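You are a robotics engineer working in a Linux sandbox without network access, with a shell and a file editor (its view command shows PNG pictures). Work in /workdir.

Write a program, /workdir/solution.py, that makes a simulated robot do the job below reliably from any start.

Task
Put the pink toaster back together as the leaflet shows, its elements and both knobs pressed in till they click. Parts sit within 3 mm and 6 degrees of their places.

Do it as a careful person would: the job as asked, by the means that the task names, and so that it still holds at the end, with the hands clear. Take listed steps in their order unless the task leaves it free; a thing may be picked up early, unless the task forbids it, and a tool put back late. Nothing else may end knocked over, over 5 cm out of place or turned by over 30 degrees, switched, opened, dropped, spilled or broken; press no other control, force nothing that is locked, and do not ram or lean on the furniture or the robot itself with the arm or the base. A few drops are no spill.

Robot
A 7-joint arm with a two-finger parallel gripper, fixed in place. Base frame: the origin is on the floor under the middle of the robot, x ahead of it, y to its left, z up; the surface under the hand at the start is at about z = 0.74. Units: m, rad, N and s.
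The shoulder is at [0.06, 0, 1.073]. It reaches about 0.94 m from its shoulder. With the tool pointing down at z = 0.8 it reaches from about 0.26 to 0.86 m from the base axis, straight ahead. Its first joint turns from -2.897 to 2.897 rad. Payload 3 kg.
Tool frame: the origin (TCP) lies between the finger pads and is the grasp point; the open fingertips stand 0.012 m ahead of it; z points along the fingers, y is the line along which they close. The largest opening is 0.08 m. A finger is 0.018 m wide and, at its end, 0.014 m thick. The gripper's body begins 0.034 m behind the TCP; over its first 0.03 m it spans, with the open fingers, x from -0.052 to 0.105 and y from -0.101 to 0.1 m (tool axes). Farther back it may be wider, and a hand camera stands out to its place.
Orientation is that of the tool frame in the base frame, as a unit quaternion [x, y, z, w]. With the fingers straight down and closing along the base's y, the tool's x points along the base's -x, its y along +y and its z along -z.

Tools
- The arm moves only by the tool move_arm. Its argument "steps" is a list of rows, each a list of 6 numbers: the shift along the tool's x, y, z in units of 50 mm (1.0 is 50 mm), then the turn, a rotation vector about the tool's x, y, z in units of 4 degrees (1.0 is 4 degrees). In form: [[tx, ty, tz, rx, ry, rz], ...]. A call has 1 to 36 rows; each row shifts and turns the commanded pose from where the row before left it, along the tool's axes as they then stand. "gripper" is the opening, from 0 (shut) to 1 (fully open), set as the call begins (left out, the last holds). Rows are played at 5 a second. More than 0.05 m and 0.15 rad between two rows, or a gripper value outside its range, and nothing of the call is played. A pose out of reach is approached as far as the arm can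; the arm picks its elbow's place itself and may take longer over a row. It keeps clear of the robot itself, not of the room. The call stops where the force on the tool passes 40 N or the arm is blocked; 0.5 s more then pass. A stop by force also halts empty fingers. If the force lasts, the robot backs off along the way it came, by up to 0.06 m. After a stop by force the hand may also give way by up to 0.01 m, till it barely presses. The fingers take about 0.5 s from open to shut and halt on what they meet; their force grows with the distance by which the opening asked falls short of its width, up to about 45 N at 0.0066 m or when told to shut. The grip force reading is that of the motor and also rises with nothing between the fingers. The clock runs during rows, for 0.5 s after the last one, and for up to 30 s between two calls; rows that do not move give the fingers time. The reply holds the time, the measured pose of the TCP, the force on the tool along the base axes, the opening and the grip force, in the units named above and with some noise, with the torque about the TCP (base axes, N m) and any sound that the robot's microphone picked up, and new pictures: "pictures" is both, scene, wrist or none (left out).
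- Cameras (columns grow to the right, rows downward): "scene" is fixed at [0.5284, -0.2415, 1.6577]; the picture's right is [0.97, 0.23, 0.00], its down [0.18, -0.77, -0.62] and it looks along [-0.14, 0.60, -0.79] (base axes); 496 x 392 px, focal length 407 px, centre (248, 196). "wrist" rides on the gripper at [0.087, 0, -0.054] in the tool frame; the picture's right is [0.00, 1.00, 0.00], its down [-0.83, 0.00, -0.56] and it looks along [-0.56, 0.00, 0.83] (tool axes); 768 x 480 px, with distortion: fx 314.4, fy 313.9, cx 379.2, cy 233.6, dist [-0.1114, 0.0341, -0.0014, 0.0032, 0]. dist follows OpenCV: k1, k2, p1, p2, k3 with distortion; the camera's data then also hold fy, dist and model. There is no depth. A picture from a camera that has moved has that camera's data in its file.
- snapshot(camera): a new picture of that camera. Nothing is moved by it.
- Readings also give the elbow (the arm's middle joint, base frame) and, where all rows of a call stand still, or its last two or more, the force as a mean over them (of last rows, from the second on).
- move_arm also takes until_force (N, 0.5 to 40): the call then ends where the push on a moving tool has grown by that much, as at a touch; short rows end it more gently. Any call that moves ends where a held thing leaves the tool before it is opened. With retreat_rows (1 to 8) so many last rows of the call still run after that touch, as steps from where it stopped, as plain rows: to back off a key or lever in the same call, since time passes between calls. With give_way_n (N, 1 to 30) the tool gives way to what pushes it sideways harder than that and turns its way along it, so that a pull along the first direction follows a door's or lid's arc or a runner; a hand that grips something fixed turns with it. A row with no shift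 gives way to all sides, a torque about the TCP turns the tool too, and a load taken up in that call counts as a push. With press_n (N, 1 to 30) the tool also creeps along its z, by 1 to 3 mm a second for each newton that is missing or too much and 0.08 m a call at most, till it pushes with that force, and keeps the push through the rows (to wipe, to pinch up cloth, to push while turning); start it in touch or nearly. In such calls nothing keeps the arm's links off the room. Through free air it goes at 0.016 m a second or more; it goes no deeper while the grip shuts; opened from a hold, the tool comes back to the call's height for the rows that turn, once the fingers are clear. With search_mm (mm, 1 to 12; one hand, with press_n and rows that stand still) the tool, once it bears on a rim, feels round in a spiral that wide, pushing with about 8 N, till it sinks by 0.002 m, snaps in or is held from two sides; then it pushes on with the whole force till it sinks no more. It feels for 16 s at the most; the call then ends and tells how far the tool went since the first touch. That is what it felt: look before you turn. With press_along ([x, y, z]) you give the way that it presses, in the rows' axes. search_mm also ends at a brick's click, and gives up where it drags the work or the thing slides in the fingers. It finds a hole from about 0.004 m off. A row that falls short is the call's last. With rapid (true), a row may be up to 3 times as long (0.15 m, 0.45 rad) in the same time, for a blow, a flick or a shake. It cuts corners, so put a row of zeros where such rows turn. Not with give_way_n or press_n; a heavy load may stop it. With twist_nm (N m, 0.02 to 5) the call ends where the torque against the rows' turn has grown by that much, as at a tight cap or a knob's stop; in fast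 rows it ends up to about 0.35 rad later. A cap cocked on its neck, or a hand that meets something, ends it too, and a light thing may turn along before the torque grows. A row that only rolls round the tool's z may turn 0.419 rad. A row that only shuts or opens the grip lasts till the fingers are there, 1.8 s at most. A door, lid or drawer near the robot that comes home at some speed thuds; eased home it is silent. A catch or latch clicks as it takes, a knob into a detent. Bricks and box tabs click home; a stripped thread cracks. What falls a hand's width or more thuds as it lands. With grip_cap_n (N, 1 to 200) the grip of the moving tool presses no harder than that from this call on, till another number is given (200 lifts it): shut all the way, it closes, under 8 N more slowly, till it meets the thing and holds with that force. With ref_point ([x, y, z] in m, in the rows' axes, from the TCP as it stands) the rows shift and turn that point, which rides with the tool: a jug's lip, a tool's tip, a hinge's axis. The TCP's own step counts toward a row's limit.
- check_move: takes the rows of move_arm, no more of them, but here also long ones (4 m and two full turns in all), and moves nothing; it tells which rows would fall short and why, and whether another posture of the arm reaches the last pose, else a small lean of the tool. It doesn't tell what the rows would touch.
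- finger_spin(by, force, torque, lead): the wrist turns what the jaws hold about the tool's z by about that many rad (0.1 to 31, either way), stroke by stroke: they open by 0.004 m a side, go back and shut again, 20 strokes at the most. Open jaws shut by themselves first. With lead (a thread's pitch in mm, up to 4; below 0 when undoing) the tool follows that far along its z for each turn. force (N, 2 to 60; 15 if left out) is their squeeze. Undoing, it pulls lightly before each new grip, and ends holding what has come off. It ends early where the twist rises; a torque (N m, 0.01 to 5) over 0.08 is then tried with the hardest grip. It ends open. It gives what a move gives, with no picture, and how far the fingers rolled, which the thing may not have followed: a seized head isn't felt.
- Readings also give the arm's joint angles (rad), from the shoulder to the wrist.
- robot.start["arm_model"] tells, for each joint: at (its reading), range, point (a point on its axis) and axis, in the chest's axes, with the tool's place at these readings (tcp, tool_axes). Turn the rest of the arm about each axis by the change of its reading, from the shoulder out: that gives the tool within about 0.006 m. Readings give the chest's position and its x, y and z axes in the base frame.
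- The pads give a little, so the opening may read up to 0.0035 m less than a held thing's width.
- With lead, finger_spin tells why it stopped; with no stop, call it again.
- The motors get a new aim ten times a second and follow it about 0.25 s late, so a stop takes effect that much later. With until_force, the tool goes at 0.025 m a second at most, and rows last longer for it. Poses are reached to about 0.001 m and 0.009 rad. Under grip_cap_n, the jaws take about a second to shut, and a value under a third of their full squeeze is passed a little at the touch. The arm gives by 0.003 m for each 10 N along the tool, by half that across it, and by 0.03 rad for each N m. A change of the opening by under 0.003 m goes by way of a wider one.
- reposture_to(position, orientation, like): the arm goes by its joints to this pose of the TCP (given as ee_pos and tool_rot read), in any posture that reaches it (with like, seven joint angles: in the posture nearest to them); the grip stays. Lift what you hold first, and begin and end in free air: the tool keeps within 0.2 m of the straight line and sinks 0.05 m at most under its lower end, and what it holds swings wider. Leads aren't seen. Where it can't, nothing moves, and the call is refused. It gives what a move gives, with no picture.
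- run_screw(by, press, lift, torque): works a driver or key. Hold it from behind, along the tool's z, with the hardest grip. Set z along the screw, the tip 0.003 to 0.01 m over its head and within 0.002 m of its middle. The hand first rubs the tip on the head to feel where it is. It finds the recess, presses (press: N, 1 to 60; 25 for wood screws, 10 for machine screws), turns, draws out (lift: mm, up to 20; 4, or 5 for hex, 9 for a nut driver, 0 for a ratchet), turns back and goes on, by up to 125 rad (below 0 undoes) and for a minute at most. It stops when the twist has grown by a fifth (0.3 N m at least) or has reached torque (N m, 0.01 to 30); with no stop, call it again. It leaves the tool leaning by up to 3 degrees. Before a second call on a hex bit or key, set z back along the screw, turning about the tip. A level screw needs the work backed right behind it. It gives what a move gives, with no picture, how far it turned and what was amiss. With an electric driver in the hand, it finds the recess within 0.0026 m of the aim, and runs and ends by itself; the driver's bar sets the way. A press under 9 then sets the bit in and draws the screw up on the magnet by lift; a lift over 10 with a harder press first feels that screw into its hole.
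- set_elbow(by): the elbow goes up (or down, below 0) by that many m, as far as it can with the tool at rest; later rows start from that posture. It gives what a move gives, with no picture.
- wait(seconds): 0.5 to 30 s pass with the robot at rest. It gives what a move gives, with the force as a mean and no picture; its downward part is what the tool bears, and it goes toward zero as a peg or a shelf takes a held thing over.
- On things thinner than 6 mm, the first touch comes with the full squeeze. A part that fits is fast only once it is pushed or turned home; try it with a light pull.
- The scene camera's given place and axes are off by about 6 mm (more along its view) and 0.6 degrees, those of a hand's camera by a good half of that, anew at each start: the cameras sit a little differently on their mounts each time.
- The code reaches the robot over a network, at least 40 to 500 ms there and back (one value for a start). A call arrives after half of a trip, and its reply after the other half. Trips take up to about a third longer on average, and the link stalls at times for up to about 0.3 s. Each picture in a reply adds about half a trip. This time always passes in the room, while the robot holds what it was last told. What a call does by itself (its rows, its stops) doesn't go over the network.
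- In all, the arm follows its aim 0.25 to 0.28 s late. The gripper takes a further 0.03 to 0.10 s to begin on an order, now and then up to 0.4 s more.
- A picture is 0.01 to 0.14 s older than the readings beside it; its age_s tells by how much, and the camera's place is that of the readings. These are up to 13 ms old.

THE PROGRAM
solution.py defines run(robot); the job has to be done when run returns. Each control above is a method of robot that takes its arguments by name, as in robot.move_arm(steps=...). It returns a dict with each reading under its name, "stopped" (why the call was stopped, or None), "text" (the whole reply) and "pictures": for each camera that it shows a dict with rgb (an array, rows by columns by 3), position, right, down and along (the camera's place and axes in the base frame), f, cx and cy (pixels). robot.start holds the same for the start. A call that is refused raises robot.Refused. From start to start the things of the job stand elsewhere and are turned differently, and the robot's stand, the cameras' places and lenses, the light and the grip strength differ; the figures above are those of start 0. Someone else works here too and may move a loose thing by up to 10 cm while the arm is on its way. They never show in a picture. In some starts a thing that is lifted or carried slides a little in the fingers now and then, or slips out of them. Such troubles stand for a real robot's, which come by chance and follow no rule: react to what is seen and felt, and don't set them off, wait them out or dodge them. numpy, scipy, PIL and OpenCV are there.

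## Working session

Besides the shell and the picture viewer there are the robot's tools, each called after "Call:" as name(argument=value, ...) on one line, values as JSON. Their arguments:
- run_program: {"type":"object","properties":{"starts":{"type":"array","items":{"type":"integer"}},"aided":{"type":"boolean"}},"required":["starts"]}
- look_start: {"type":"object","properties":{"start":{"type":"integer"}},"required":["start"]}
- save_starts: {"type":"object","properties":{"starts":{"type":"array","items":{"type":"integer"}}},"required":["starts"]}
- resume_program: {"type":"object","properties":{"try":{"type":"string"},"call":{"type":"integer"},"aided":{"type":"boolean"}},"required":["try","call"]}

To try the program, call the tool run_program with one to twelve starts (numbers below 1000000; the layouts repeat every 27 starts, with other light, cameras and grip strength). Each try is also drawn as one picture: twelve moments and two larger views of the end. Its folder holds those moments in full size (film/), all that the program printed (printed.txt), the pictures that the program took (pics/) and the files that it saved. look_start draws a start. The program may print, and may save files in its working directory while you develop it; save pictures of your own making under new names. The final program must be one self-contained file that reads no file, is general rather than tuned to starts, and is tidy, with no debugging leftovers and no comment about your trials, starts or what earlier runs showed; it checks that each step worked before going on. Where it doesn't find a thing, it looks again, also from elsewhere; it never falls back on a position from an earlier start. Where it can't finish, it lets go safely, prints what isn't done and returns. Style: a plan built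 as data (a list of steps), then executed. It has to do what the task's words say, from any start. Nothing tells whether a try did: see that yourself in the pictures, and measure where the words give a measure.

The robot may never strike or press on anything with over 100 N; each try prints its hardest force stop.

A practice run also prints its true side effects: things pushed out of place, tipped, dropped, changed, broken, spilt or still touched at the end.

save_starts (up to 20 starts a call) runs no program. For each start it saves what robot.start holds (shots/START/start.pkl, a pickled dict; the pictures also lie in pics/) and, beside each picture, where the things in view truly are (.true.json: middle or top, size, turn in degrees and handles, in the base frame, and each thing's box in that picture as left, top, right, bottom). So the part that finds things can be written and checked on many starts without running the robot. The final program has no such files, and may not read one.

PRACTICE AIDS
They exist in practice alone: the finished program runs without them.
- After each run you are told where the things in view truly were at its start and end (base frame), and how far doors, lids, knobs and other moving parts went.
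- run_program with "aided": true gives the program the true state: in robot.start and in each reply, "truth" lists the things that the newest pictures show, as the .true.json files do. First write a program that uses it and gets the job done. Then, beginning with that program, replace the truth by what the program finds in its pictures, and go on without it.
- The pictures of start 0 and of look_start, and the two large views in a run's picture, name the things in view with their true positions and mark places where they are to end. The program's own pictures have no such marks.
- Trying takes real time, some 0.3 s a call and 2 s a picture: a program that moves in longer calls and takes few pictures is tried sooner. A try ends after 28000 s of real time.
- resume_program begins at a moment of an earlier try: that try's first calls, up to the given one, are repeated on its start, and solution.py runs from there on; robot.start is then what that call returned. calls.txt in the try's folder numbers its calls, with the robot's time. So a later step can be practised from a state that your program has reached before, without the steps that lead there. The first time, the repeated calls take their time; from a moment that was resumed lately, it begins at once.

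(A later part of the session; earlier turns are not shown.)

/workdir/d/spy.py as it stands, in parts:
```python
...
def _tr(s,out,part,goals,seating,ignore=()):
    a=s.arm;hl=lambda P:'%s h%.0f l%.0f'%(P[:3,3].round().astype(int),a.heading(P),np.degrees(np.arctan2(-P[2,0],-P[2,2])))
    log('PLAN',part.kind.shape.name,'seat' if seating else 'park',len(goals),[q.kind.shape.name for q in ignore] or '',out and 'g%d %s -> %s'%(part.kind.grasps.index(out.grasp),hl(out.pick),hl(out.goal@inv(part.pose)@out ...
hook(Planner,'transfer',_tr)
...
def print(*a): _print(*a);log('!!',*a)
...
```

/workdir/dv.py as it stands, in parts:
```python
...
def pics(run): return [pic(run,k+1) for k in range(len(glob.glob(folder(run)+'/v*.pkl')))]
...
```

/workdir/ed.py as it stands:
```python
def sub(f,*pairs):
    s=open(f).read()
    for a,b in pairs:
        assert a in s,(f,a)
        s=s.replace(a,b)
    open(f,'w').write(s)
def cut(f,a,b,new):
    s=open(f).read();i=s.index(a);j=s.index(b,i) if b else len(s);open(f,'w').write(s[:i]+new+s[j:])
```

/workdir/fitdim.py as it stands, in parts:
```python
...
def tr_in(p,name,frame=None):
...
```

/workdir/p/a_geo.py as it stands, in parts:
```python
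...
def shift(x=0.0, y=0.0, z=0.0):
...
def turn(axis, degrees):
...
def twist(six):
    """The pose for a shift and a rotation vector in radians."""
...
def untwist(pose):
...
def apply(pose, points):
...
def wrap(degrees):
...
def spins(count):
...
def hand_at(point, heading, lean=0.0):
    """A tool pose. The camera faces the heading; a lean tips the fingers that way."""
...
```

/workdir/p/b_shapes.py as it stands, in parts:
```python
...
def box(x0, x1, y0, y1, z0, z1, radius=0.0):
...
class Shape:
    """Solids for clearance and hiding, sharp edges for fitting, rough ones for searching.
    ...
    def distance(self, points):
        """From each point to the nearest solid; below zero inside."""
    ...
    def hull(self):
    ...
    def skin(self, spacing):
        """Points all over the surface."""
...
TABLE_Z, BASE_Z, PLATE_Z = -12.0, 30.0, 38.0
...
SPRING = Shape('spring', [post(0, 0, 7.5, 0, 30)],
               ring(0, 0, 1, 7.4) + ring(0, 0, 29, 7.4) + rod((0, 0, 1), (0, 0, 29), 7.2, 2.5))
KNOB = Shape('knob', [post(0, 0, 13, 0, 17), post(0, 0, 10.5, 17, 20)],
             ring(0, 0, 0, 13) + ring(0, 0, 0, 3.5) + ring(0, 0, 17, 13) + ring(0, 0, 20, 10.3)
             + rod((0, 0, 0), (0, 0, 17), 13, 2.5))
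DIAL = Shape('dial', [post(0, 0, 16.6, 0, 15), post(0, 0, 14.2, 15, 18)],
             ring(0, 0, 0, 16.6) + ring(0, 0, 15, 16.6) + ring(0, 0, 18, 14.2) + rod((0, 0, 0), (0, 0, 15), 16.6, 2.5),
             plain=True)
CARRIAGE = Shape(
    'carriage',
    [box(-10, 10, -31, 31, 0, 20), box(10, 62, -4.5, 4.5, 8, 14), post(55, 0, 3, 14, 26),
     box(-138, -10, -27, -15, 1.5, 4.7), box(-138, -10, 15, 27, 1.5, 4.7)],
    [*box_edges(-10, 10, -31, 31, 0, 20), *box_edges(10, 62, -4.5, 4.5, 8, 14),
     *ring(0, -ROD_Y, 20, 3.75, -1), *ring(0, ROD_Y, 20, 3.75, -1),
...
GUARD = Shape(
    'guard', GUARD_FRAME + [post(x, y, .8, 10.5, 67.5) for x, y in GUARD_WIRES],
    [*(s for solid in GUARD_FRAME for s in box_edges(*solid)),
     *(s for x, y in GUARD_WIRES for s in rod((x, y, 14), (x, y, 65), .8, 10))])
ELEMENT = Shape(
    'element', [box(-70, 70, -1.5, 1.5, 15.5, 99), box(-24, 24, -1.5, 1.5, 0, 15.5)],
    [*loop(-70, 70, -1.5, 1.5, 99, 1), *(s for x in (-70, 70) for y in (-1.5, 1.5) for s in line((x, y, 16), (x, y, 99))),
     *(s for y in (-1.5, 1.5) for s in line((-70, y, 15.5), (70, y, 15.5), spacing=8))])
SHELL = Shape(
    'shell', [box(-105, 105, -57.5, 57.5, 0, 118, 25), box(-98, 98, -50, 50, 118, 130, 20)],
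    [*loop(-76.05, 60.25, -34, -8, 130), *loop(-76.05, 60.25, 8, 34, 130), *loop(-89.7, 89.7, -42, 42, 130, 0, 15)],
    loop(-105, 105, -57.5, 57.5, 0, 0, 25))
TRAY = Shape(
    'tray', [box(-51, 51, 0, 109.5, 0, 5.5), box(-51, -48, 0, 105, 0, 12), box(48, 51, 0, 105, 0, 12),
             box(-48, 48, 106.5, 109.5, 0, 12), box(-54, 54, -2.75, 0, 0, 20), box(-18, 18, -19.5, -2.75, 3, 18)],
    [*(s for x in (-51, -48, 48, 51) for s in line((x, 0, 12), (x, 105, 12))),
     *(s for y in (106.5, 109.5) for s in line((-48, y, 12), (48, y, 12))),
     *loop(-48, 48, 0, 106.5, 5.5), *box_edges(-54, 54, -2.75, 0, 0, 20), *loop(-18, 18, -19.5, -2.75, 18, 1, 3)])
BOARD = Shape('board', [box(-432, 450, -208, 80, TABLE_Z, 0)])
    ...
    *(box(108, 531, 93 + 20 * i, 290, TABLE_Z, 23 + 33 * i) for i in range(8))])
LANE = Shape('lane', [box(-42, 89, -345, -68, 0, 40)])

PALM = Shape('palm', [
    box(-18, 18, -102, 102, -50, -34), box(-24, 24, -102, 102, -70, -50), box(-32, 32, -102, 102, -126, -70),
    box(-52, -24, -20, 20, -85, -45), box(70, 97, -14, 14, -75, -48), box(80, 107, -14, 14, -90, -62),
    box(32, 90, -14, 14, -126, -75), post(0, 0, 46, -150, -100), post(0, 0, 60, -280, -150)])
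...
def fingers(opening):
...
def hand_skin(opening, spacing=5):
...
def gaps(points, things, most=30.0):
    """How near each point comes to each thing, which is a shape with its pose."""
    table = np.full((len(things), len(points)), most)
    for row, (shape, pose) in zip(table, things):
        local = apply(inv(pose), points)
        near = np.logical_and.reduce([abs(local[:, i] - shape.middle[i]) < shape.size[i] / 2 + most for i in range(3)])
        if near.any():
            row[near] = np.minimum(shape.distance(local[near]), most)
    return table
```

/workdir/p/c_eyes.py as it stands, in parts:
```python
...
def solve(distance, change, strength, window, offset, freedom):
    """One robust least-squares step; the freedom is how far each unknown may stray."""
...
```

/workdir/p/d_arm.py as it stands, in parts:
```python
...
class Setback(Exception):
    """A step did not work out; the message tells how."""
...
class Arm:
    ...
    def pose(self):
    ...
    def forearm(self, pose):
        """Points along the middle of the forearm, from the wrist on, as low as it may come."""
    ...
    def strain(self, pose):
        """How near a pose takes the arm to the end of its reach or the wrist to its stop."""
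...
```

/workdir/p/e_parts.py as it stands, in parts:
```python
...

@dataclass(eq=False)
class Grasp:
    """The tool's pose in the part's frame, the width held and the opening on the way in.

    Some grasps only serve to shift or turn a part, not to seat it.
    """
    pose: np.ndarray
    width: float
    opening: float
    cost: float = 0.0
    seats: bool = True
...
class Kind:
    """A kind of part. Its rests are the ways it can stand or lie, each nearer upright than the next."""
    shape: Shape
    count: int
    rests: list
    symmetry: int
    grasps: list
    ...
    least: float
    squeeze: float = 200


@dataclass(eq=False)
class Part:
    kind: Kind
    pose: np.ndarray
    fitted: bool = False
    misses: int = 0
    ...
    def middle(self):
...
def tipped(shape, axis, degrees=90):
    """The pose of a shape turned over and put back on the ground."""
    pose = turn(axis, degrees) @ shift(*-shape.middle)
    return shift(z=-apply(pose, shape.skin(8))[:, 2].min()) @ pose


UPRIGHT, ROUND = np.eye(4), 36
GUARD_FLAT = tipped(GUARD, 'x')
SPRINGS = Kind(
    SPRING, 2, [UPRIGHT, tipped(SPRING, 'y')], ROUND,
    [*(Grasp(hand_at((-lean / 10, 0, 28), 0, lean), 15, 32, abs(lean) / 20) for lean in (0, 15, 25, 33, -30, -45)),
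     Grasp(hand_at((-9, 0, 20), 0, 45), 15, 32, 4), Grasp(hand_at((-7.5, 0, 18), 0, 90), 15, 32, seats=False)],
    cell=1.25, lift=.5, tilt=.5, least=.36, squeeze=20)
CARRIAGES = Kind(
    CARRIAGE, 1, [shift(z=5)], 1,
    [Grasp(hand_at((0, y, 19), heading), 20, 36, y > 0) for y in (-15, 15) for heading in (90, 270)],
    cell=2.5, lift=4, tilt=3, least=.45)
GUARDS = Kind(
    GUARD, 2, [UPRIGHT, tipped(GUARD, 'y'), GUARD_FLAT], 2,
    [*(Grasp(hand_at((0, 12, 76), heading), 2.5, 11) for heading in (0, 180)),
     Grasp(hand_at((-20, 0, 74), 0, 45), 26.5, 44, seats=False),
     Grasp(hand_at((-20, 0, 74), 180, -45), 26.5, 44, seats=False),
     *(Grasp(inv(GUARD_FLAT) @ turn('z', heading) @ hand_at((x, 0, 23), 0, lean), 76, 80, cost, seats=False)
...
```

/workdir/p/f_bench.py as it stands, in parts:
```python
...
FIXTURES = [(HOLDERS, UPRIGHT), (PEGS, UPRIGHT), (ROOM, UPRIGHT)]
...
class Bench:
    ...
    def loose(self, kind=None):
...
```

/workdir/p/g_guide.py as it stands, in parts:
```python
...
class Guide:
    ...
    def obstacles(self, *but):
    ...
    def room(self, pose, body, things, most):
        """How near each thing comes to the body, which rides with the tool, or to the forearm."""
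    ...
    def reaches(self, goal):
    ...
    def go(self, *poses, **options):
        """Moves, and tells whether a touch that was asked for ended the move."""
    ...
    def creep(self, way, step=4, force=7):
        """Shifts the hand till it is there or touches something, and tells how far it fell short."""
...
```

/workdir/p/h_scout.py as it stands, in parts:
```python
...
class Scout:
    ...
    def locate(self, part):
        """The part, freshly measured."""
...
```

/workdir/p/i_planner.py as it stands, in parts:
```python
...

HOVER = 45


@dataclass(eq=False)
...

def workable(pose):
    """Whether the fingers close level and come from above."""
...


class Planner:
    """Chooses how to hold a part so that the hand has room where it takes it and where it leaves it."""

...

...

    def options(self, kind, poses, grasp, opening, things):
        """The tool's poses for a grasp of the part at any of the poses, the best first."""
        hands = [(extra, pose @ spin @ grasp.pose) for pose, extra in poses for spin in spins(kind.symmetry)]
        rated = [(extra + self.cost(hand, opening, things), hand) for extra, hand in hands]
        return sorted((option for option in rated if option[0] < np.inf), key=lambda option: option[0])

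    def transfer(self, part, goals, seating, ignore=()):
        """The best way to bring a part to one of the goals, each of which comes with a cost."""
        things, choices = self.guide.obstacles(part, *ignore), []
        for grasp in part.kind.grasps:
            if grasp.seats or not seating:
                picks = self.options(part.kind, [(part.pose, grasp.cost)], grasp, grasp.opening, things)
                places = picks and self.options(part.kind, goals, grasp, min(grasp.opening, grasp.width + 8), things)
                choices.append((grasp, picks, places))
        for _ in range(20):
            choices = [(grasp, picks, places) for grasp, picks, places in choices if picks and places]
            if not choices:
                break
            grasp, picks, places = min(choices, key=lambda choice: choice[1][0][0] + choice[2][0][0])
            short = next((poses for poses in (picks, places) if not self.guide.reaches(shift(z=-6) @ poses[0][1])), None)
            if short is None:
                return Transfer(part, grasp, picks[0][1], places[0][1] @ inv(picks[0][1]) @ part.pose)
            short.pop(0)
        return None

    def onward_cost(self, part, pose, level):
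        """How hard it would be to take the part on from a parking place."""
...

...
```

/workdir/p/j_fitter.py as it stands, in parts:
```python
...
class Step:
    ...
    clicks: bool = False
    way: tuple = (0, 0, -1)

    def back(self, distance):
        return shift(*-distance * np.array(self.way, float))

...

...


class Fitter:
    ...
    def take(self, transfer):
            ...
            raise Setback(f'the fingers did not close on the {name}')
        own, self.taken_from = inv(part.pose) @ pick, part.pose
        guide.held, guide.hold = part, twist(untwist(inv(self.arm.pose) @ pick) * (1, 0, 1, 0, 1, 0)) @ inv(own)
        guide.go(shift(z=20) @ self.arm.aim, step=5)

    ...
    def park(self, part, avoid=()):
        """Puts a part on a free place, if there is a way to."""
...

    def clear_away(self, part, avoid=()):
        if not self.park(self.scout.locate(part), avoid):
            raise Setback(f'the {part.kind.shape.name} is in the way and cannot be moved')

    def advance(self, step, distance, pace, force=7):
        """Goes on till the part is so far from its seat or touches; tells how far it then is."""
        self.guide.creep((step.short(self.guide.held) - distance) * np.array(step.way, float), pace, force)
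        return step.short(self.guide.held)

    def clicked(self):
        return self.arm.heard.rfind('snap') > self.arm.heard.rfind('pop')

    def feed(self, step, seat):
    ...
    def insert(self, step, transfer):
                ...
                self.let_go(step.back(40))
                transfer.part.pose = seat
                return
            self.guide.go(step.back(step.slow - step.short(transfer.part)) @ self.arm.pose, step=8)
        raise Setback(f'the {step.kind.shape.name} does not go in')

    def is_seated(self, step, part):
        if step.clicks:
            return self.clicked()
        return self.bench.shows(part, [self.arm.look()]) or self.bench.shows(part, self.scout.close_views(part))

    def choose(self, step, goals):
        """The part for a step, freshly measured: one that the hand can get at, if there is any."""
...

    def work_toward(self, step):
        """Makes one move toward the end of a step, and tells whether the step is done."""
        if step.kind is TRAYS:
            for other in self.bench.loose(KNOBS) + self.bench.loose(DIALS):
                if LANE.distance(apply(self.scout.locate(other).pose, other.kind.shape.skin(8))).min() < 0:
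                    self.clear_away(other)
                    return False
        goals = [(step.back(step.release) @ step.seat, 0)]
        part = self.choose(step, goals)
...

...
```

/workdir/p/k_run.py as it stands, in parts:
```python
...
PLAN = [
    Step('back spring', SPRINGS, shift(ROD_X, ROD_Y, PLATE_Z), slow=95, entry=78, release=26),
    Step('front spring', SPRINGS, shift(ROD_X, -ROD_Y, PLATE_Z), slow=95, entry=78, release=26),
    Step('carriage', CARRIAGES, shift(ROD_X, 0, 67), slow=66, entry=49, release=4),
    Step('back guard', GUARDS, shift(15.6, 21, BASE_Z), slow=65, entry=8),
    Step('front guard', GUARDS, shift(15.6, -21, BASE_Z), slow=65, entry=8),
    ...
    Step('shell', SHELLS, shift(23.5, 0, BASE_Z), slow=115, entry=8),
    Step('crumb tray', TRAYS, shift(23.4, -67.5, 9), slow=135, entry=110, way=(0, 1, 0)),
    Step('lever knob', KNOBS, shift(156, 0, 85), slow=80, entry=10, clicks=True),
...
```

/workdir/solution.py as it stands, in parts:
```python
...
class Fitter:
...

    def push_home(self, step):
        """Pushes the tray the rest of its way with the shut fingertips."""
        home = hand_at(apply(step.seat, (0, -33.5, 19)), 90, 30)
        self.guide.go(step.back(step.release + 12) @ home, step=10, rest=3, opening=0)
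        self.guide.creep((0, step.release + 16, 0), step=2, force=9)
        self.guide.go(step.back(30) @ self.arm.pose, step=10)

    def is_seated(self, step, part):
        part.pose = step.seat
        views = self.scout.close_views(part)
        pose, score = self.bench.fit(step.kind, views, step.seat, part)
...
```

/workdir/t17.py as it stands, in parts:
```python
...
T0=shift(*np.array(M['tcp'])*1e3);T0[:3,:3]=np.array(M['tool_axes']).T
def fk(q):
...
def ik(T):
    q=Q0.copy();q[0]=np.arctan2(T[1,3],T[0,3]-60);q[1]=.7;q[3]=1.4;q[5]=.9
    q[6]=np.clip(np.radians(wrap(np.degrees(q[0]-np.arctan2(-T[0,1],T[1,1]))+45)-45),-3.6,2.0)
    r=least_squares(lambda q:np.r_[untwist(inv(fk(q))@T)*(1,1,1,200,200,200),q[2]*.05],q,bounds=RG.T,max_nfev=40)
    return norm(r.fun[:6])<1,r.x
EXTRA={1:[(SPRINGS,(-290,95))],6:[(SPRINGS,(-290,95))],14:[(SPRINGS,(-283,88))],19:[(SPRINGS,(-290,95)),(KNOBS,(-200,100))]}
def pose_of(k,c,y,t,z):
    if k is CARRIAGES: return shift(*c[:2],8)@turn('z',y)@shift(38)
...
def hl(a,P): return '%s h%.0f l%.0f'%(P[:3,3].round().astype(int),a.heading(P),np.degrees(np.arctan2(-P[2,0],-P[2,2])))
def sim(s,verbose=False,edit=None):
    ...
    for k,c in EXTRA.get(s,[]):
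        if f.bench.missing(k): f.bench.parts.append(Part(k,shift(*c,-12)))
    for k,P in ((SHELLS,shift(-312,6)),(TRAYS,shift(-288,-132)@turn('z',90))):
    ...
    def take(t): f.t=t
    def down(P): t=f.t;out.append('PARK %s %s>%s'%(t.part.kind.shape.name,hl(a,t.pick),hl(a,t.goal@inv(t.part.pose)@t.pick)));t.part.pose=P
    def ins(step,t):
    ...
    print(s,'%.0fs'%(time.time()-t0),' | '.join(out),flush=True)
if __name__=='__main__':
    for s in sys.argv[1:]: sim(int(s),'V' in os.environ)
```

```bash
cd /workdir; kill -- -$(cat /tmp/bash_jobs.1000/874152d33510/pid); cat > t18.py <<'E'
from t17 import *
for s in (55,87,122,181,27):
    S=set()
    for p in pics(s)[6:]:
        for n in('spring','knob'): S|={(n,*c.round().astype(int).tolist(),t) for c,y,t,z in tr_in(p,n) if c[1]>60}
    print(s%27,S)
def why(f,part,pose=None):
    th=f.guide.obstacles(part)
    for i,g in enumerate(part.kind.grasps):
        for sp in spins(min(12,part.kind.symmetry)):
            H=(part.pose if pose is None else pose)@sp@g.pose
            if workable(H):
                r=f.guide.room(H,hand_skin(g.opening),th,12);print('  g%d'%i,hl(f.arm,H),'st%.1f'%f.arm.strain(H),[(t[0].name,round(x)) for t,x in zip(th,r) if x<3],ik(f.arm.frame@H)[0])
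def ed(f):
    g=[p for p in f.bench.loose(GUARDS) if p.pose[2,2]<.5][0];f.bench.parts=[p for p in f.bench.parts if p.kind not in(GUARDS,CARRIAGES,SPRINGS)]+[g];why(f,g);raise StopIteration
if __name__=='__main__':
  for s in (8,12,13,22,26,1):
    print(s)
    try: sim(s,edit=ed)
    except StopIteration: pass
E
python3 t18.py; grep -h "PLAN guard\|INSPECT True guard" runs/01[345]_start47/log.txt | head -12
```

```text
1 {('spring', -279, 107, -5, 90)}
6 {('spring', -320, 100, 3, 0)}
14 {('spring', -284, 88, 3, 0)}
19 {('knob', -293, 99, -1, 0)}
0 {('knob', -181, 106, 1, 90), ('spring', -248, 107, 3, 0)}
8
  g4 [501 -58  11] h256 l-45 st1.9 [('board', -1)] False
  g5 [500 -62  11] h256 l-36 st1.9 [('board', -2)] False
  g6 [506 -38  11] h256 l0 st1.9 [('board', 0), ('room', 0)] True
  g7 [511 -19  11] h76 l-45 st0.1 [('room', -24)] True
  g8 [512 -14  11] h76 l-36 st0.1 [('room', -23)] True
  g9 [506 -38  11] h76 l0 st0.1 [('board', 0), ('room', 0)] True
12
  g4 [ 503 -109   11] h80 l-45 st0.1 [('board', 0), ('room', -11)] True
  g5 [ 504 -104   11] h80 l-36 st0.1 [('board', 0), ('room', -9)] True
  g6 [ 500 -129   11] h80 l0 st0.1 [('board', -1)] True
  g7 [ 496 -148   11] h260 l-45 st3.2 [('board', -4)] False
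  g8 [ 495 -153   11] h260 l-36 st3.2 [('board', -4)] True
  g9 [ 500 -129   11] h260 l0 st3.1 [('board', -1)] True
13
  g4 [506 -12  11] h259 l-45 st2.2 [('board', 2)] False
  g5 [505 -17  11] h259 l-36 st2.2 [('board', 1)] True
  g6 [510   8  11] h259 l0 st2.1 [('room', -4)] True
  g7 [514  27  11] h79 l-45 stinf [('room', -29)] False
  g8 [515  32  11] h79 l-36 st3.1 [('room', -21)] True
  g9 [510   8  11] h79 l0 st0.1 [('room', -4)] True
22
  g4 [523 -89  11] h58 l-45 st0.1 [('room', -56)] True
  g5 [525 -85  11] h58 l-36 st0.1 [('room', -52)] True
  g6 [ 512 -106   11] h58 l0 st0.1 [('room', -3)] True
  g7 [ 501 -123   11] h238 l-45 st1.9 [] False
  g8 [ 499 -127   11] h238 l-36 st1.9 [('board', 1)] False
  g9 [ 512 -106   11] h238 l0 st1.8 [('room', -3)] True
26
  g4 [505 -77  11] h76 l-45 st0.4 [('board', 0), ('room', -18)] True
  g5 [506 -72  11] h76 l-36 st0.1 [('board', 1), ('room', -17)] True
  g6 [500 -96  11] h76 l0 st0.1 [('board', -1)] True
  g7 [ 495 -116   11] h256 l-45 st2.2 [('board', -4)] False
  g8 [ 494 -120   11] h256 l-36 st2.3 [('board', -4)] False
  g9 [500 -96  11] h256 l0 st2.2 [('board', -1)] True
1
  g4 [537 -25  11] h-23 l-45 st0.7 [('room', -81)] True
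  g5 [542 -27  11] h-23 l-36 st0.7 [('room', -66)] True
  g6 [519 -18  11] h-23 l0 st0.8 [] True
  g7 [500 -10  11] h157 l-45 st0.2 [('holders', 1), ('room', -4)] True
  g8 [496  -8  11] h157 l-36 st0.2 [('room', 0)] True
  g9 [519 -18  11] h157 l0 st0.2 [('room', -10)] True
INSPECT True guard [344 -12 38] y90 t0 true+[0.2 0.2 0.5] y90 t0
PLAN guard seat 1 g1 [355 -12 76] h90 l-0 -> [16 33 106] h180 l0
INSPECT True guard [521 -42 2] y44 t90 true+[0.8 0.6 -0.8] y-137 t90
PLAN guard seat 1 None
PLAN guard park 10 None
PLAN guard park 60 g8 [499 -63 12] h224 l-30 -> [410 -160 92] h-0 l60
INSPECT True guard [423 -161 62] y-22 t90 true+[-0.3 0.4 0.5] y-113 t90
PLAN guard seat 1 None
PLAN guard seat 1 ['knob'] None
PLAN guard park 10 g2 [422 -125 82] h90 l-45 -> [-103 -150 74] h210 l45
INSPECT True guard [-119 -160 38] y-150 t0 true+[-0.7 0.4 0.5] y30 t0
PLAN guard seat 1 g0 [-113 -171 76] h210 l-0 -> [16 -33 106] h180 l0
```

```bash
cd /workdir; cat > /tmp/e.py <<'E'
from ed import *
cut('p/e_parts.py',"UPRIGHT, ROUND = ",None,'''def lying_grasps(shape, above):
    """Grasps that shift a round part while it lies, across it or from end to end, so far above its axis."""
    width, _, length = shape.size
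    lengthwise = shift(*shape.middle) @ turn('x', 90)
    return [*(Grasp(hand_at((-above, 0, length / 2), 0, lean), width, width + 14, 1, False) for lean in (90, 60, 120, 135)),
            *(Grasp(lengthwise @ hand_at((0, 0, above + extra), heading), length, length + 14, 3 + extra, False)
              for heading in (0, 180) for extra in (0, 2))]


UPRIGHT, ROUND = np.eye(4), 24
GUARD_FLAT = tipped(GUARD, 'x')

SPRINGS = Kind(
    SPRING, 2, [UPRIGHT, tipped(SPRING, 'y')], ROUND,
    [*(Grasp(hand_at((-lean / 10, 0, 28), 0, lean), 15, 32, abs(lean) / 20) for lean in (0, 15, 25, 33, -30, -45)),
     Grasp(hand_at((-10, 0, 20), 0, 45), 15, 32, 4), *lying_grasps(SPRING, 10)],
    cell=1.25, lift=.5, tilt=.5, least=.36, squeeze=20, reversible=True)

CARRIAGES = Kind(
    CARRIAGE, 1, [shift(z=5)], 1,
    [Grasp(hand_at((0, y, 19), heading), 20, 36, y > 0) for y in (-15, 15) for heading in (90, 270)],
    cell=2.5, lift=4, tilt=3, least=.45)

GUARDS = Kind(
    GUARD, 2, [UPRIGHT, tipped(GUARD, 'y'), GUARD_FLAT], 2,
    [*(Grasp(hand_at((0, 12, 76), heading), 2.5, 11) for heading in (0, 180)),
     *(Grasp(hand_at((-20, 0, 74), heading, lean), 26.5, 44, seats=False) for heading, lean in ((0, 45), (180, -45))),
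     *(Grasp(inv(GUARD_FLAT) @ turn('z', heading) @ hand_at((x + aside, 0, z), 0, lean), 76, 80,
             cost + abs(aside) / 20 + z / 30, seats=False)
       for x, lean, cost in ((20, -45, 0), (20, -36, 2), (-20, 34, 2), (0, 0, 0), (0, 20, 1), (0, -20, 1))
       for heading, aside, z in itertools.product((0, 180), (-25, 0, 25), (23, 29)))],
    cell=1.5, lift=3, tilt=5, least=.4)

ELEMENTS = Kind(
    ELEMENT, 3, [UPRIGHT], 2, [Grasp(hand_at((x, 0, 95), 0), 3, 16, abs(x) / 15) for x in (0, -14, 14)],
    cell=1.5, lift=.7, tilt=6, least=.36)

SHELLS = Kind(
    SHELL, 1, [UPRIGHT], 1,
    [Grasp(turn('z', heading) @ hand_at((-x, 0, 127), 0, lean), 16, 26, cost)
     for heading in (0, 180) for x, lean, cost in ((0, 0, 0), (10, 20, 1), (30, 20, 2), (35, 27, 3))],
    cell=2.5, lift=4, tilt=5, least=.4)

TRAYS = Kind(
    TRAY, 1, [UPRIGHT], 1,
    [Grasp(hand_at((0, -14.5, 17), 90), 36, 50), Grasp(hand_at((0, -18.5, 19), 90, 28), 36, 50, 3),
     Grasp(hand_at((0, -14.5, 17), 270), 36, 50, 3, seats=False)],
    cell=2, lift=.5, tilt=1.5, least=.42)


def button_kind(shape, least):
    width = shape.size[0]
    return Kind(
        shape, 1, [UPRIGHT, tipped(shape, 'y')], ROUND,
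        [Grasp(hand_at((-5, 0, 18), 0, 27), width, width + 16), Grasp(hand_at((-4, 0, 13), 0, 45), width, width + 16, 4),
         *(Grasp(hand_at((0, 0, z), 0, lean), width, width + 16, abs(lean) / 20, False)
           for z, lean in ((16, 0), (19, -25), (19, -45))), *lying_grasps(shape, 5)],
        cell=1.5, lift=.5, tilt=.5, least=least)


KNOBS, DIALS = button_kind(KNOB, .36), button_kind(DIAL, .33)
KINDS = [SHELLS, ELEMENTS, GUARDS, CARRIAGES, TRAYS, KNOBS, DIALS, SPRINGS]
''')
sub('p/e_parts.py',("    squeeze: float = 200\n",'''    squeeze: float = 200
    reversible: bool = False

    def likenesses(self):
        """The turns that leave a part of this kind looking the same."""
        over = shift(*self.shape.middle) @ turn('x', 180) @ shift(*-self.shape.middle)
        return [flip @ spin for flip in [np.eye(4), over][:1 + self.reversible] for spin in spins(self.symmetry)]
'''))
sub('p/b_shapes.py',("""    for row, (shape, pose) in zip(table, things):
        local = apply(inv(pose), points)
""","""    for row, (shape, pose) in zip(table, things):
        local = (points - pose[:3, 3]) @ pose[:3, :3]
"""),("LANE = Shape('lane', [box(-42, 89, -345, -68, 0, 40)])","LANE = Shape('lane', [box(-42, 89, -345, -68, 0, 40)])\nFOREARM = Shape('forearm', [box(-58, 58, -58, 58, -58, 58, 58)])"))
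cut('p/i_planner.py',"@dataclass(eq=False)\nclass Transfer","def workable",'''@dataclass(eq=False)
class Transfer:
    """How a part is held, the tool's pose for taking it and the part's pose at the end."""
    part: Part
    grasp: Grasp
    pick: np.ndarray
    goal: np.ndarray


''')
sub('p/i_planner.py',("for spin in spins(kind.symmetry)]\n        rated","for spin in kind.likenesses()]\n        rated"),
 ("places[0][1] @ inv(picks[0][1]) @ part.pose)","places[0][1] @ inv(grasp.pose))"),
 ("        for _ in range(20):\n            choices","        for _ in range(40):\n            choices"),
 ("""                places = picks and self.options(part.kind, goals, grasp, min(grasp.opening, grasp.width + 8), things)
                choices.append((grasp, picks, places))
""","""                choices += [(grasp, picks)] if picks else []
        choices = [(grasp, picks, self.options(part.kind, goals, grasp, min(grasp.opening, grasp.width + 9), things))
                   for grasp, picks in sorted(choices, key=lambda choice: choice[1][0][0])
                   if any(workable(goal @ spin @ grasp.pose) for goal, _ in goals for spin in part.kind.likenesses())]
"""))
cut('p/i_planner.py',"    def options(self","    def onward_cost",'''    def options(self, kind, poses, grasp, opening, things):
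        """The tool's poses for a grasp of the part at any of the poses, the best first."""
        hands = [(extra, pose @ alike @ grasp.pose) for alike in kind.likenesses() for pose, extra in poses]
        rated = [(extra + self.cost(hand, opening, things), hand) for extra, hand in hands]
        return sorted((option for option in rated if option[0] < np.inf), key=lambda option: option[0])

    def in_reach(self, options):
        return next((option for option in options[:8] if self.guide.reaches(shift(z=-6) @ option[1])), (np.inf, None))

    def transfer(self, part, goals, seating, ignore=()):
        """The best way to bring a part to one of the goals, each of which comes with a cost."""
        kind, things, found, lowest = part.kind, self.guide.obstacles(part, *ignore), None, np.inf
        choices = [(grasp, self.options(kind, [(part.pose, grasp.cost)], grasp, grasp.opening, things))
                   for grasp in kind.grasps if grasp.seats or not seating]
        for grasp, picks in sorted((choice for choice in choices if choice[1]), key=lambda choice: choice[1][0][0]):
            if picks[0][0] + min(extra for _, extra in goals) + 1 < lowest:
                places = self.options(kind, goals, grasp, min(grasp.opening, grasp.width + 9), things)
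                if places and picks[0][0] + places[0][0] < lowest:
                    (first, pick), (second, place) = self.in_reach(picks), self.in_reach(places)
                    if first + second < lowest:
                        found, lowest = Transfer(part, grasp, pick, place @ inv(grasp.pose)), first + second
        return found

''')
cut('p/i_planner.py',"    def onward_cost",None,'''    def onward_cost(self, part, pose, level, ignore):
        """How hard it would be to take the part on from a parking place."""
        kind, things = part.kind, self.guide.obstacles(part, *ignore)
        grasps = [grasp for grasp in kind.grasps if (
            any(workable(better @ grasp.pose) for better in kind.rests[:level]) if level else grasp.seats)]
        hands = [(pose @ spin @ grasp.pose, grasp) for spin in spins(min(kind.symmetry, 12)) for grasp in grasps]
        hands = [(grasp.cost + self.arm.strain(hand), hand, grasp) for hand, grasp in hands if workable(hand)]
        return min((grasp.cost + self.cost(hand, grasp.opening, things)
                    for _, hand, grasp in sorted(hands, key=lambda option: option[0])[:3]), default=np.inf)

    def free_poses(self, part, level, avoid, ignore):
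        """Roomy places on the board for a part in one of its rests, from which it can be taken on."""
        kind, rest = part.kind, part.kind.rests[level]
        turns = spins(1 if kind.symmetry == ROUND and level == 0 else 12)
        centred = shift(*-apply(rest, kind.shape.middle)[:2]) @ rest
        things = [*FIXTURES, *self.bench.things(part, *ignore), *avoid, *[(LANE, UPRIGHT)] * (kind in (KNOBS, DIALS))]
        poses = [shift(x, y) @ spin @ centred for x in range(-400, 421, 20) for y in range(-175, 61, 20) for spin in turns]
        points = np.array([apply(pose, kind.shape.hull().skin(40)) for pose in poses])
        middles = points.mean(1, keepdims=True)
        firm = (np.abs(middles + .7 * (points - middles) - BOARD.middle) < BOARD.size / 2 - 8)[..., :2]
        room = gaps(points.reshape(-1, 3), things, 70).min(0).reshape(len(poses), -1).min(1)
        ways = norm(middles[:, 0] - part.middle, axis=1)
        costs = (70 - room) / 8 + ways / 150
        free = [i for i in np.argsort(costs) if room[i] > 10 and firm[i].all() and (ways[i] > 25 or part.pose[2, 2] < .9)]
        goals = ((poses[i], costs[i] + self.onward_cost(part, poses[i], level, ignore)) for i in free[:150])
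        return list(itertools.islice((goal for goal in goals if goal[1] < np.inf), 5 * len(turns)))

    def parking(self, part, avoid=(), ignore=()):
        """The way to put a part on a free place, as near upright as one grasp can bring it."""
        for level in range(len(part.kind.rests)):
            goals = self.free_poses(part, level, avoid, ignore)
            if goals and (transfer := self.transfer(part, goals, False, ignore)):
                return transfer
        return None

    def blocker(self, part, goals):
        """A loose neighbour that keeps the hand from the part, with the room that the arm needs there."""
        neighbours = [other for other in self.bench.loose() if other is not part and other.kind is not ELEMENTS]
        neighbours.sort(key=lambda other: (other.kind is SHELLS, norm(other.middle - part.middle)))
        neighbours = [other for other in neighbours if norm(other.middle - part.middle) < 300]
        for ignore in [*([other] for other in neighbours), neighbours]:
            if transfer := self.transfer(part, goals, True, ignore) or self.parking(part, ignore=ignore):
                room = [(PALM, transfer.pick), (fingers(round(transfer.grasp.opening)), transfer.pick),
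                        *((FOREARM, shift(*point)) for point in self.arm.forearm(transfer.pick))]
                return intruder(ignore, room), room
        raise Setback(f'there is no way to take the {part.kind.shape.name}')
''')
sub('p/i_planner.py',("class Planner:",'''def intruder(parts, room):
    """Which of the parts reaches deepest into the room."""
    return min(parts, key=lambda part: gaps(apply(part.pose, part.kind.shape.skin(8)), room).min())


class Planner:'''))
cut('p/j_fitter.py',"    def clear_away","    def advance",'''    def clear_away(self, part, avoid=()):
        """Parks a part outside the room to avoid, or else first a small one that takes up the place for it."""
        if self.park(self.scout.locate(part), avoid):
            return
        small = [other for other in self.bench.loose() if other.kind.symmetry == ROUND and other is not part]
        if transfer := self.planner.parking(part, avoid, small):
            place = (part.kind.shape.hull(), transfer.goal)
            if self.park(self.scout.locate(intruder(small, [place])), [*avoid, place]):
                return
        raise Setback(f'the {part.kind.shape.name} is in the way and cannot be moved')

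''')
sub('p/j_fitter.py',("""        own, self.taken_from = inv(part.pose) @ pick, part.pose
        guide.held, guide.hold = part, twist(untwist(inv(self.arm.pose) @ pick) * (1, 0, 1, 0, 1, 0)) @ inv(own)
""","""        self.taken_from, error = pick @ inv(grasp.pose), untwist(inv(self.arm.pose) @ pick)
        guide.held, guide.hold = part, twist(error * (1, 0, 1, 0, 1, 0)) @ inv(grasp.pose)
"""),
("""                transfer.part.pose = seat
                return
""","""                transfer.part.pose = seat
                return
"""),
("""    def is_seated(self""",'''    def push_home(self, step):
        """Pushes the tray the rest of its way with the shut fingertips, and tells whether it got there."""
        home = hand_at(apply(step.seat, (0, -32.2, 15)), 90, 21)
        start = step.back(step.release + 12) @ home
        self.guide.go(shift(z=40) @ step.back(20) @ start, start, step=10, rest=3, opening=0)
        left = self.guide.creep((0, step.release + 16, 0), step=3, force=10) - 4
        self.guide.go(step.back(40) @ self.arm.pose, step=10)
        return left < 2.5

    def is_seated(self'''),
("""        if step.clicks:
            return self.clicked()
        return self""","""        if step.clicks:
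            return self.clicked()
        if step.kind is TRAYS and not any(self.push_home(step) for _ in range(2)):
            return False
        return self"""))
sub('p/k_run.py',("slow=135, entry=110,","slow=135, entry=110, release=36,"))
sub('d/spy.py',("hl(out.goal@inv(part.pose)@out.pick)","hl(out.goal@out.grasp.pose)"))
sub('t17.py',("t.goal@inv(t.part.pose)@t.pick","t.goal@t.grasp.pose"),
("EXTRA={1:[(SPRINGS,(-290,95))],6:[(SPRINGS,(-290,95))],14:[(SPRINGS,(-283,88))],19:[(SPRINGS,(-290,95)),(KNOBS,(-200,100))]}",
"EXTRA={1:[(SPRINGS,(-279,107))],6:[(SPRINGS,(-320,100))],14:[(SPRINGS,(-284,88))],19:[(SPRINGS,(-160,-20)),(KNOBS,(-293,99))]}"),
("Part(k,shift(*c,-12)))","Part(k,shift(*c,-12*(c[1]>80))@(turn('z',Y1)@k.rests[1] if s==1 else np.eye(4))))"),
("def pose_of","Y1=[y for p in pics(55)[6:] for c,y,t,z in tr_in(p,'spring') if t>60][0]\ndef pose_of"),
("""    r=least_squares(lambda q:np.r_[untwist(inv(fk(q))@T)*(1,1,1,200,200,200),q[2]*.05],q,bounds=RG.T,max_nfev=40)
    return norm(r.fun[:6])<1,r.x""","""    for it in range(60):
        F=shift(z=1073);J=[]
        for a,p,d in zip(AX,PT,q-Q0):
            J.append((F[:3,:3]@a,apply(F,p)));R=cv2.Rodrigues(a*d)[0];F=F@np.r_[np.c_[R,p-R@p],[[0,0,0,1]]]
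        F=F@T0;e=np.r_[T[:3,3]-F[:3,3],200*cv2.Rodrigues(T[:3,:3]@F[:3,:3].T)[0].ravel()]
        if norm(e)<1: return True,q
        A=np.array([j[0] for j in J]);J=np.c_[np.cross(A,F[:3,3]-np.array([j[1] for j in J])),200*A].T
        for _ in range(2):
            dq=J.T@np.linalg.solve(J@J.T+100*np.eye(6),e);J=J*~(((q+dq>RG[:,1])&(q>=RG[:,1]))|((q+dq<RG[:,0])&(q<=RG[:,0])))
        q=(q+dq*min(1,.4/abs(dq).max())).clip(*RG.T)
    return False,q"""),
("    q[6]=np.clip(np.radians(wrap(np.degrees(q[0]-np.arctan2(-T[0,1],T[1,1]))+45)-45),-3.6,2.0)","    q[6]=np.clip(np.radians(wrap(np.degrees(q[0]-np.arctan2(-T[0,1],T[1,1]))+45)-45),-3.6,2.0)"))
E
python3 /tmp/e.py; export OMP_NUM_THREADS=1 OPENBLAS_NUM_THREADS=1; (timeout 560 python3 t17.py 0 8 12 14 22 26 20 > o1.txt 2>&1 & timeout 560 python3 t17.py 1 3 13 17 19 6 > o2.txt 2>&1; wait); sort -n o1.txt o2.txt | cut -c1-520
```

```text
0 59s PARK shell [-312    6  127] h180 l0>[  80 -155  127] h180 l0 | PARK dial [ -58 -187   16] h162 l0>[-140 -175   16] h165 l0 | PARK knob [-181  105    6] h116 l-0>[-240    5   18] h300 l-0 | PARK knob [-240    5   18] h210 l0>[-240    5   18] h210 l0 | PARK knob [-240    5   18] h210 l0>[-240    5   18] h210 l0 | PARK knob [-240    5   18] h210 l0>[-240    5   18] h210 l0 | PARK knob [-240    5   18] h210 l0>[-240    5   18] h210 l0 | PARK knob [-240    5   18] h210 l0>[-240    5   18] h210 l0 | LOOP lever knob
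1 89s PARK knob [ -23 -185   16] h164 l0>[-140 -175   16] h180 l0 | PARK shell [-302    6  127] h180 l20>[  70 -155  127] h180 l20 | PARK spring [-279  101    6] h268 l-30>[-237   23   19] h150 l15 | front spring [-242   21   17] h240 l-45>[102 -11  84] h270 l45 c4,12 | PARK guard [523 -20  17] h157 l-45>[-284   45   57] h180 l45 | PARK guard [-300    9   82] h270 l-45>[-260    5   74] h180 l45 | FAIL dial: there is no way to take the dial
3 22s FAIL front spring: the shell is in the way and cannot be moved
6 22s PARK shell [-302    6  127] h180 l20>[  90 -155  127] h180 l20
8 32s PARK guard [507 -33  17] h76 l34>[ 146 -163   57] h210 l-56 | PARK guard [ 152 -160   82] h30 l45>[ -40 -165   82] h90 l45 | PARK guard [  -4 -155   82] h180 l45>[ -57 -145   74] h150 l-45 | PARK knob [  75 -174   16] h179 l0>[ 160 -175   16] h150 l0
12 29s PARK guard [ 500 -129   17] h80 l0>[ 120 -155   29] h30 l0 | PARK guard [ 103 -165   29] h210 l-45>[ 132 -189   82] h60 l45 | PARK guard [ 109 -157   82] h150 l-45>[ 100 -175   74] h0 l45 | PARK knob [ -35 -173   16] h140 l0>[-280    5   16] h180 l0
13 18s PARK guard [506 -12  17] h79 l34>[ 132 -189   82] h240 l-56 | PARK guard [ 171 -193   82] h150 l45>[ 100 -175   74] h180 l-45 | PARK dial [ -19 -201   16] h169 l0>[-240    5   16] h180 l0
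14 70s PARK knob [  38 -192   16] h152 l0>[-140 -175   16] h165 l0 | PARK shell [-302    6  127] h180 l20>[  50 -155  127] h180 l20
17 32s PARK shell [-312    6  127] h180 l0>[  80 -155  127] h180 l0
19 8s PARK dial [ -46 -178   16] h167 l0>[-140 -175   16] h180 l0
20 27s PARK guard [506 -56  17] h43 l34>[  20 -159   82] h90 l-56 | PARK guard [ -16 -175   82] h180 l-45>[  20 -175   74] h180 l45
22 37s PARK guard [ 512 -106   17] h58 l20>[ 120 -155   29] h30 l20 | PARK guard [ 103 -165   29] h30 l34>[  60 -159   82] h90 l-56 | PARK guard [  96 -175   82] h180 l45>[  40 -175   74] h180 l-45
26 80s PARK shell [-302    6  127] h180 l20>[ 110 -155  127] h180 l20 | PARK guard [ 494 -120   17] h76 l0>[-220    0   29] h90 l0 | PARK guard [-220    5   29] h270 l-45>[-224   25   82] h180 l45 | PARK guard [-240  -11   82] h270 l-45>[-260    5   74] h180 l45 | PARK knob [ -36 -201   16] h165 l0>[-120 -175   16] h180 l0
```

```bash
cd /workdir; cat > t19.py <<'E'
from t18 import why
from t17 import *
def ed(f):
    k=f.bench.loose(KNOBS)[0];sh=f.bench.loose(SHELLS)[0];c=f.bench.loose(CARRIAGES)[0];c.pose=PLAN[2].seat;sh.pose=PLAN[8].seat;f.bench.parts=[k,sh,c]
    k.pose=shift(-240,5)@turn('z',30)@KNOBS.rests[1];g=KNOBS.grasps;KNOBS.grasps=g[:2];why(f,k);print();why(f,k,PLAN[10].seat);raise SystemExit
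sim(0,edit=ed)
E
sed -i 's/^for s in (55,87,122,181,27):/for s in ():/' t18.py; python3 t19.py
```

```text
  g0 [-233    9   18] h30 l-63 st1.9 [('board', -4), ('base', -8), ('shell', -66)] True
  g1 [-237    6   17] h30 l-45 st1.2 [('board', 1), ('shell', -36)] True

  g0 [151   0 103] h0 l27 st0.9 [('shell', -46)] True
  g0 [152  -2 103] h30 l27 st0.3 [('shell', -25)] True
  g0 [154  -4 103] h60 l27 st0.2 [('shell', -26)] True
  g0 [156  -5 103] h90 l27 st0.1 [('shell', -21)] True
  g0 [158  -4 103] h120 l27 st0.0 [('shell', -12)] True
  g0 [160  -2 103] h150 l27 st0.1 [('shell', 2)] True
  g0 [161   0 103] h180 l27 st0.2 [] True
  g0 [160   3 103] h210 l27 st0.3 [('shell', 2)] True
  g0 [158   4 103] h240 l27 st0.4 [('shell', -12)] True
  g0 [156   5 103] h270 l27 st1.3 [('shell', -21)] True
  g0 [154   4 103] h300 l27 st3.4 [('shell', -26)] True
  g0 [152   3 103] h-30 l27 st3.0 [('shell', -25)] True
  g1 [152   0  98] h0 l45 st0.9 [('base', 0), ('shell', -52), ('carriage', 1)] True
  g1 [153  -2  98] h30 l45 st0.3 [('base', 0), ('shell', -33)] True
  g1 [154  -3  98] h60 l45 st0.2 [('base', 0), ('shell', -38)] True
  g1 [156  -4  98] h90 l45 st0.1 [('shell', -25), ('carriage', 1)] False
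  g1 [158  -3  98] h120 l45 st0.0 [('shell', -11)] True
  g1 [159  -2  98] h150 l45 st0.1 [('shell', 0)] True
  g1 [160   0  98] h180 l45 st0.2 [] True
  g1 [159   2  98] h210 l45 st0.3 [('shell', 0)] True
  g1 [158   3  98] h240 l45 st1.0 [('room', 1), ('shell', -11)] True
  g1 [156   4  98] h270 l45 st2.7 [('room', -4), ('shell', -25), ('carriage', 1)] True
  g1 [154   3  98] h300 l45 st3.8 [('base', 0), ('shell', -38)] True
  g1 [153   2  98] h-30 l45 st3.0 [('base', 0), ('shell', -33)] True
```

```bash
cd /workdir; sed -i "s/turn('z',30)@KNOBS/turn('z',210)@KNOBS/; s/print();why(f,k,PLAN\[10\].seat);/print(f.planner.transfer(k,[(PLAN[10].seat,0)],True),[f.planner.onward_cost(k,shift(-240,5)@turn('z',y)@KNOBS.rests[1],1,()) for y in range(0,360,30)]);/" t19.py; python3 t19.py
```

```text
  g0 [-247    1   18] h210 l-63 st1.3 [('board', -4), ('pegs', 1)] True
  g1 [-243    3   17] h210 l-45 st0.3 [('board', 1)] True
None [inf, inf, inf, inf, inf, inf, inf, inf, inf, inf, inf, inf]
```

```bash
cd /workdir; cat > /tmp/e.py <<'E'
from ed import *
sub('p/e_parts.py',("(90, 60, 120, 135)","(90, 66, 120, 135)"),("Grasp(hand_at((-4, 0, 13), 0, 45), width","Grasp(hand_at((-6, 0, 17.5), 0, 45), width"),
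 ("Grasp(hand_at((-10, 0, 20), 0, 45), 15","Grasp(hand_at((-10.5, 0, 20), 0, 45), 15"),
 ("shape.skin(8))[:, 2].min()) @ pose","shape.skin(2))[:, 2].min()) @ pose"))
sub('p/i_planner.py',(" and (ways[i] > 25 or part.pose[2, 2] < .9)]"," and ways[i] > 25]"))
sub('p/b_shapes.py',("FOREARM = Shape(","BEHIND = Shape('behind', [box(-160, 260, 60, 300, TABLE_Z, 40)])\nFOREARM = Shape("))
sub('p/j_fitter.py',("if other.kind.symmetry == ROUND and other is not part]","if other.kind in (SPRINGS, KNOBS, DIALS, TRAYS) and other is not part]"),
("""        if step.kind is TRAYS:
            for other in self.bench.loose(KNOBS) + self.bench.loose(DIALS):
                if LANE.distance(apply(self.scout.locate(other).pose, other.kind.shape.skin(8))).min() < 0:
                    self.clear_away(other)
                    return False
""","""        if step.clear and not self.make_way(step.clear):
            return False
"""),
("    def work_toward(self",'''    def make_way(self, zone):
        """Tells whether the knob and the dial are outside a zone; if not, it moves one of them."""
        for part in self.bench.loose(KNOBS) + self.bench.loose(DIALS):
            if zone is LANE or zone.distance(part.middle[None])[0] < 0:
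                if zone.distance(apply(self.scout.locate(part).pose, part.kind.shape.skin(8))).min() < 0:
                    self.clear_away(part)
                    return False
        return True

    def work_toward(self'''),
("    way: tuple = (0, 0, -1)\n","    way: tuple = (0, 0, -1)\n    clear: Shape = None\n"),
("""and is let go at the third.\"\"\"""","""and is let go at the third.
    A zone to clear is one in which the knob or the dial must not be left standing.\"\"\""""))
sub('p/k_run.py',("way=(0, 1, 0))","way=(0, 1, 0), clear=LANE)"),("shift(15.6, 21, BASE_Z), slow=65, entry=8)","shift(15.6, 21, BASE_Z), slow=65, entry=8, clear=BEHIND)"))
sub('p/i_planner.py',("*[(LANE, UPRIGHT)] * (kind in (KNOBS, DIALS))]","*KEPT_CLEAR * (kind in (KNOBS, DIALS))]"),("HOVER = 45\n","HOVER = 45\nKEPT_CLEAR = [(LANE, UPRIGHT), (BEHIND, UPRIGHT)]\n"))
E
python3 /tmp/e.py; export OMP_NUM_THREADS=1 OPENBLAS_NUM_THREADS=1; (timeout 570 python3 t17.py 0 2 4 10 16 18 24 5 7 9 > o1.txt 2>&1 & timeout 570 python3 t17.py 1 3 11 15 21 23 25 > o2.txt 2>&1; wait); sort -n o1.txt o2.txt | cut -c1-520
```

```text
0 42s PARK shell [-312    6  127] h180 l0>[  80 -155  127] h180 l0 | PARK dial [ -58 -187   16] h162 l0>[-140 -175   16] h165 l0 | PARK knob [-181  105    6] h116 l-0>[-240  -15   18] h300 l-0
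1 59s PARK knob [ -23 -185   16] h164 l0>[-140 -175   16] h180 l0 | PARK shell [-302    6  127] h180 l20>[  70 -155  127] h180 l20 | PARK spring [-279  101    6] h268 l-30>[-315   22   18] h150 l30 | PARK spring [-315   22   18] h150 l30>[-335    2   18] h150 l30 | PARK spring [-335    2   18] h150 l30>[-315   22   18] h150 l30 | PARK spring [-315   22   18] h150 l30>[-335    2   18] h150 l30 | LOOP front spring
2 6s 
3 53s FAIL front spring: the shell is in the way and cannot be moved
4 25s PARK guard [509 -68  17] h60 l34>[  60 -159   82] h90 l-56 | PARK guard [  24 -175   82] h180 l-45>[ 100 -175   74] h180 l45
5 54s PARK shell [-282    6  127] h180 l20>[ 110 -155  127] h180 l20 | dial [-169 -159   18] h192 l27>[-116  -22   48] h0 l27 c3,9
7 11s PARK knob [-9 99  4] h276 l0>[-140 -175   16] h180 l0 | PARK dial [ -41 -193   16] h170 l0>[-280    5   16] h180 l0
9 7s PARK knob [ -52 -201   16] h165 l0>[-120 -175   16] h165 l0 | dial [-166 -105   18] h105 l27>[-116  -22   48] h0 l27 c4,10
10 7s PARK knob [  46 -202   16] h147 l0>[ 160 -175   16] h135 l0
11 10s PARK dial [ 105 -192   16] h153 l0>[ 160 -175   16] h150 l0
15 9s PARK dial [   4 -190   16] h172 l0>[-140 -175   16] h180 l0
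16 14s PARK dial [-174  -80   18] h88 l27>[-155 -176   18] h165 l27 | PARK knob [ -13 -177   16] h161 l0>[-240    5   16] h180 l0
18 35s PARK guard [519 -61  17] h-59 l34>[ 132 -189   57] h240 l-56 | PARK guard [ 109 -157   82] h150 l-45>[ 100 -175   74] h180 l45
21 4s 
23 63s FAIL front spring: the shell is in the way and cannot be moved
24 6s dial [ 140 -150   18] h76 l27>[-115  -23   48] h15 l27 c4,9
25 59s PARK shell [-302    6  127] h180 l20>[  70 -155  127] h180 l20
```

```bash
cd /workdir; cat > /tmp/e.py <<'E'
from ed import *
sub('p/e_parts.py',("Grasp(hand_at((-6, 0, 17.5), 0, 45), width, width + 16, 4),","Grasp(hand_at((-6, 0, 20), 0, 36), width, width + 16, 3),"),
 ("     Grasp(hand_at((-10.5, 0, 20), 0, 45), 15, 32, 4), *lying","     Grasp(hand_at((-10.5, 0, 20), 0, 45), 15, 32, 4), Grasp(hand_at((-10.5, 0, 23), 0, 37), 15, 32, 4),\n     *lying"))
E
python3 /tmp/e.py; cat > t19.py <<'E'
from t18 import why
from t17 import *
def ed(f):
    o=f.planner.parking;fp=f.planner.free_poses
    def w(part,avoid=(),ignore=()):
        t=o(part,avoid,ignore);print('parking',part.kind.shape.name,part.middle.round(),len(avoid) and hl(f.arm,avoid[0][1]),[p.kind.shape.name for p in ignore],t and hl(f.arm,t.goal@t.grasp.pose));return t
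    def w2(*a):
        g=fp(*a);print('   goals',len(g),[x[0][:2,3].round().tolist() for x in g[:3]]);return g
    f.planner.parking=w;f.planner.free_poses=w2
sim(int(sys.argv[1]),edit=ed)
E
export OMP_NUM_THREADS=1; python3 t19.py 3 >o1.txt & python3 t19.py 23 > o2.txt; wait; cat o1.txt o2.txt
```

```text
   goals 5 [[-100.0, -155.0], [-80.0, -155.0], [-80.0, -175.0]]
   goals 7 [[-85.0, -155.0], [133.0, -182.0], [135.0, -175.0]]
parking spring [-159.  104.    3.] 0 [] None
   goals 5 [[-100.0, -155.0], [-80.0, -155.0], [-320.0, -135.0]]
   goals 2 [[-352.0, -142.0], [-352.0, -162.0]]
parking spring [-159.  104.    3.] 0 ['tray'] None
   goals 0 []
parking shell [-312.    6.   65.] [-159  101   16] h88 l25 [] None
   goals 60 [[-380.0, -95.0], [-380.0, -95.0], [-380.0, -115.0]]
parking shell [-312.    6.   65.] [-159  101   16] h88 l25 ['spring', 'tray', 'knob', 'dial'] [-360 -150  127] h90 l27
   goals 3 [[-35.0, -155.0], [75.0, -155.0], [95.0, -155.0]]
parking tray [-334. -132.   10.] [-159  101   16] h88 l25 [] None
3 33s FAIL front spring: the shell is in the way and cannot be moved
   goals 5 [[-60.0, -175.0], [-40.0, -175.0], [-20.0, -175.0]]
   goals 16 [[-25.0, -175.0], [-27.0, -168.0], [-5.0, -175.0]]
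parking spring [-181.   -4.   15.] 0 [] None
   goals 5 [[-140.0, -155.0], [-120.0, -155.0], [-100.0, -155.0]]
   goals 19 [[-107.0, -148.0], [-85.0, -155.0], [-87.0, -148.0]]
parking spring [-181.   -4.   15.] 0 ['dial'] None
   goals 5 [[-320.0, -155.0], [-60.0, -175.0], [-340.0, -155.0]]
   goals 8 [[-307.0, -128.0], [-307.0, -148.0], [-307.0, -168.0]]
parking spring [-181.   -4.   15.] 0 ['tray'] None
   goals 0 []
parking shell [-312.    6.   65.] [-181   -4   28] h176 l0 [] None
   goals 60 [[-380.0, -15.0], [-380.0, -15.0], [-380.0, -35.0]]
parking shell [-312.    6.   65.] [-181   -4   28] h176 l0 ['spring', 'tray', 'knob', 'dial'] [-360 -125  127] h90 l20
   goals 3 [[25.0, -155.0], [5.0, -155.0], [-85.0, -155.0]]
parking tray [-334. -132.   10.] [-181   -4   28] h176 l0 [] None
23 39s FAIL front spring: the shell is in the way and cannot be moved
```

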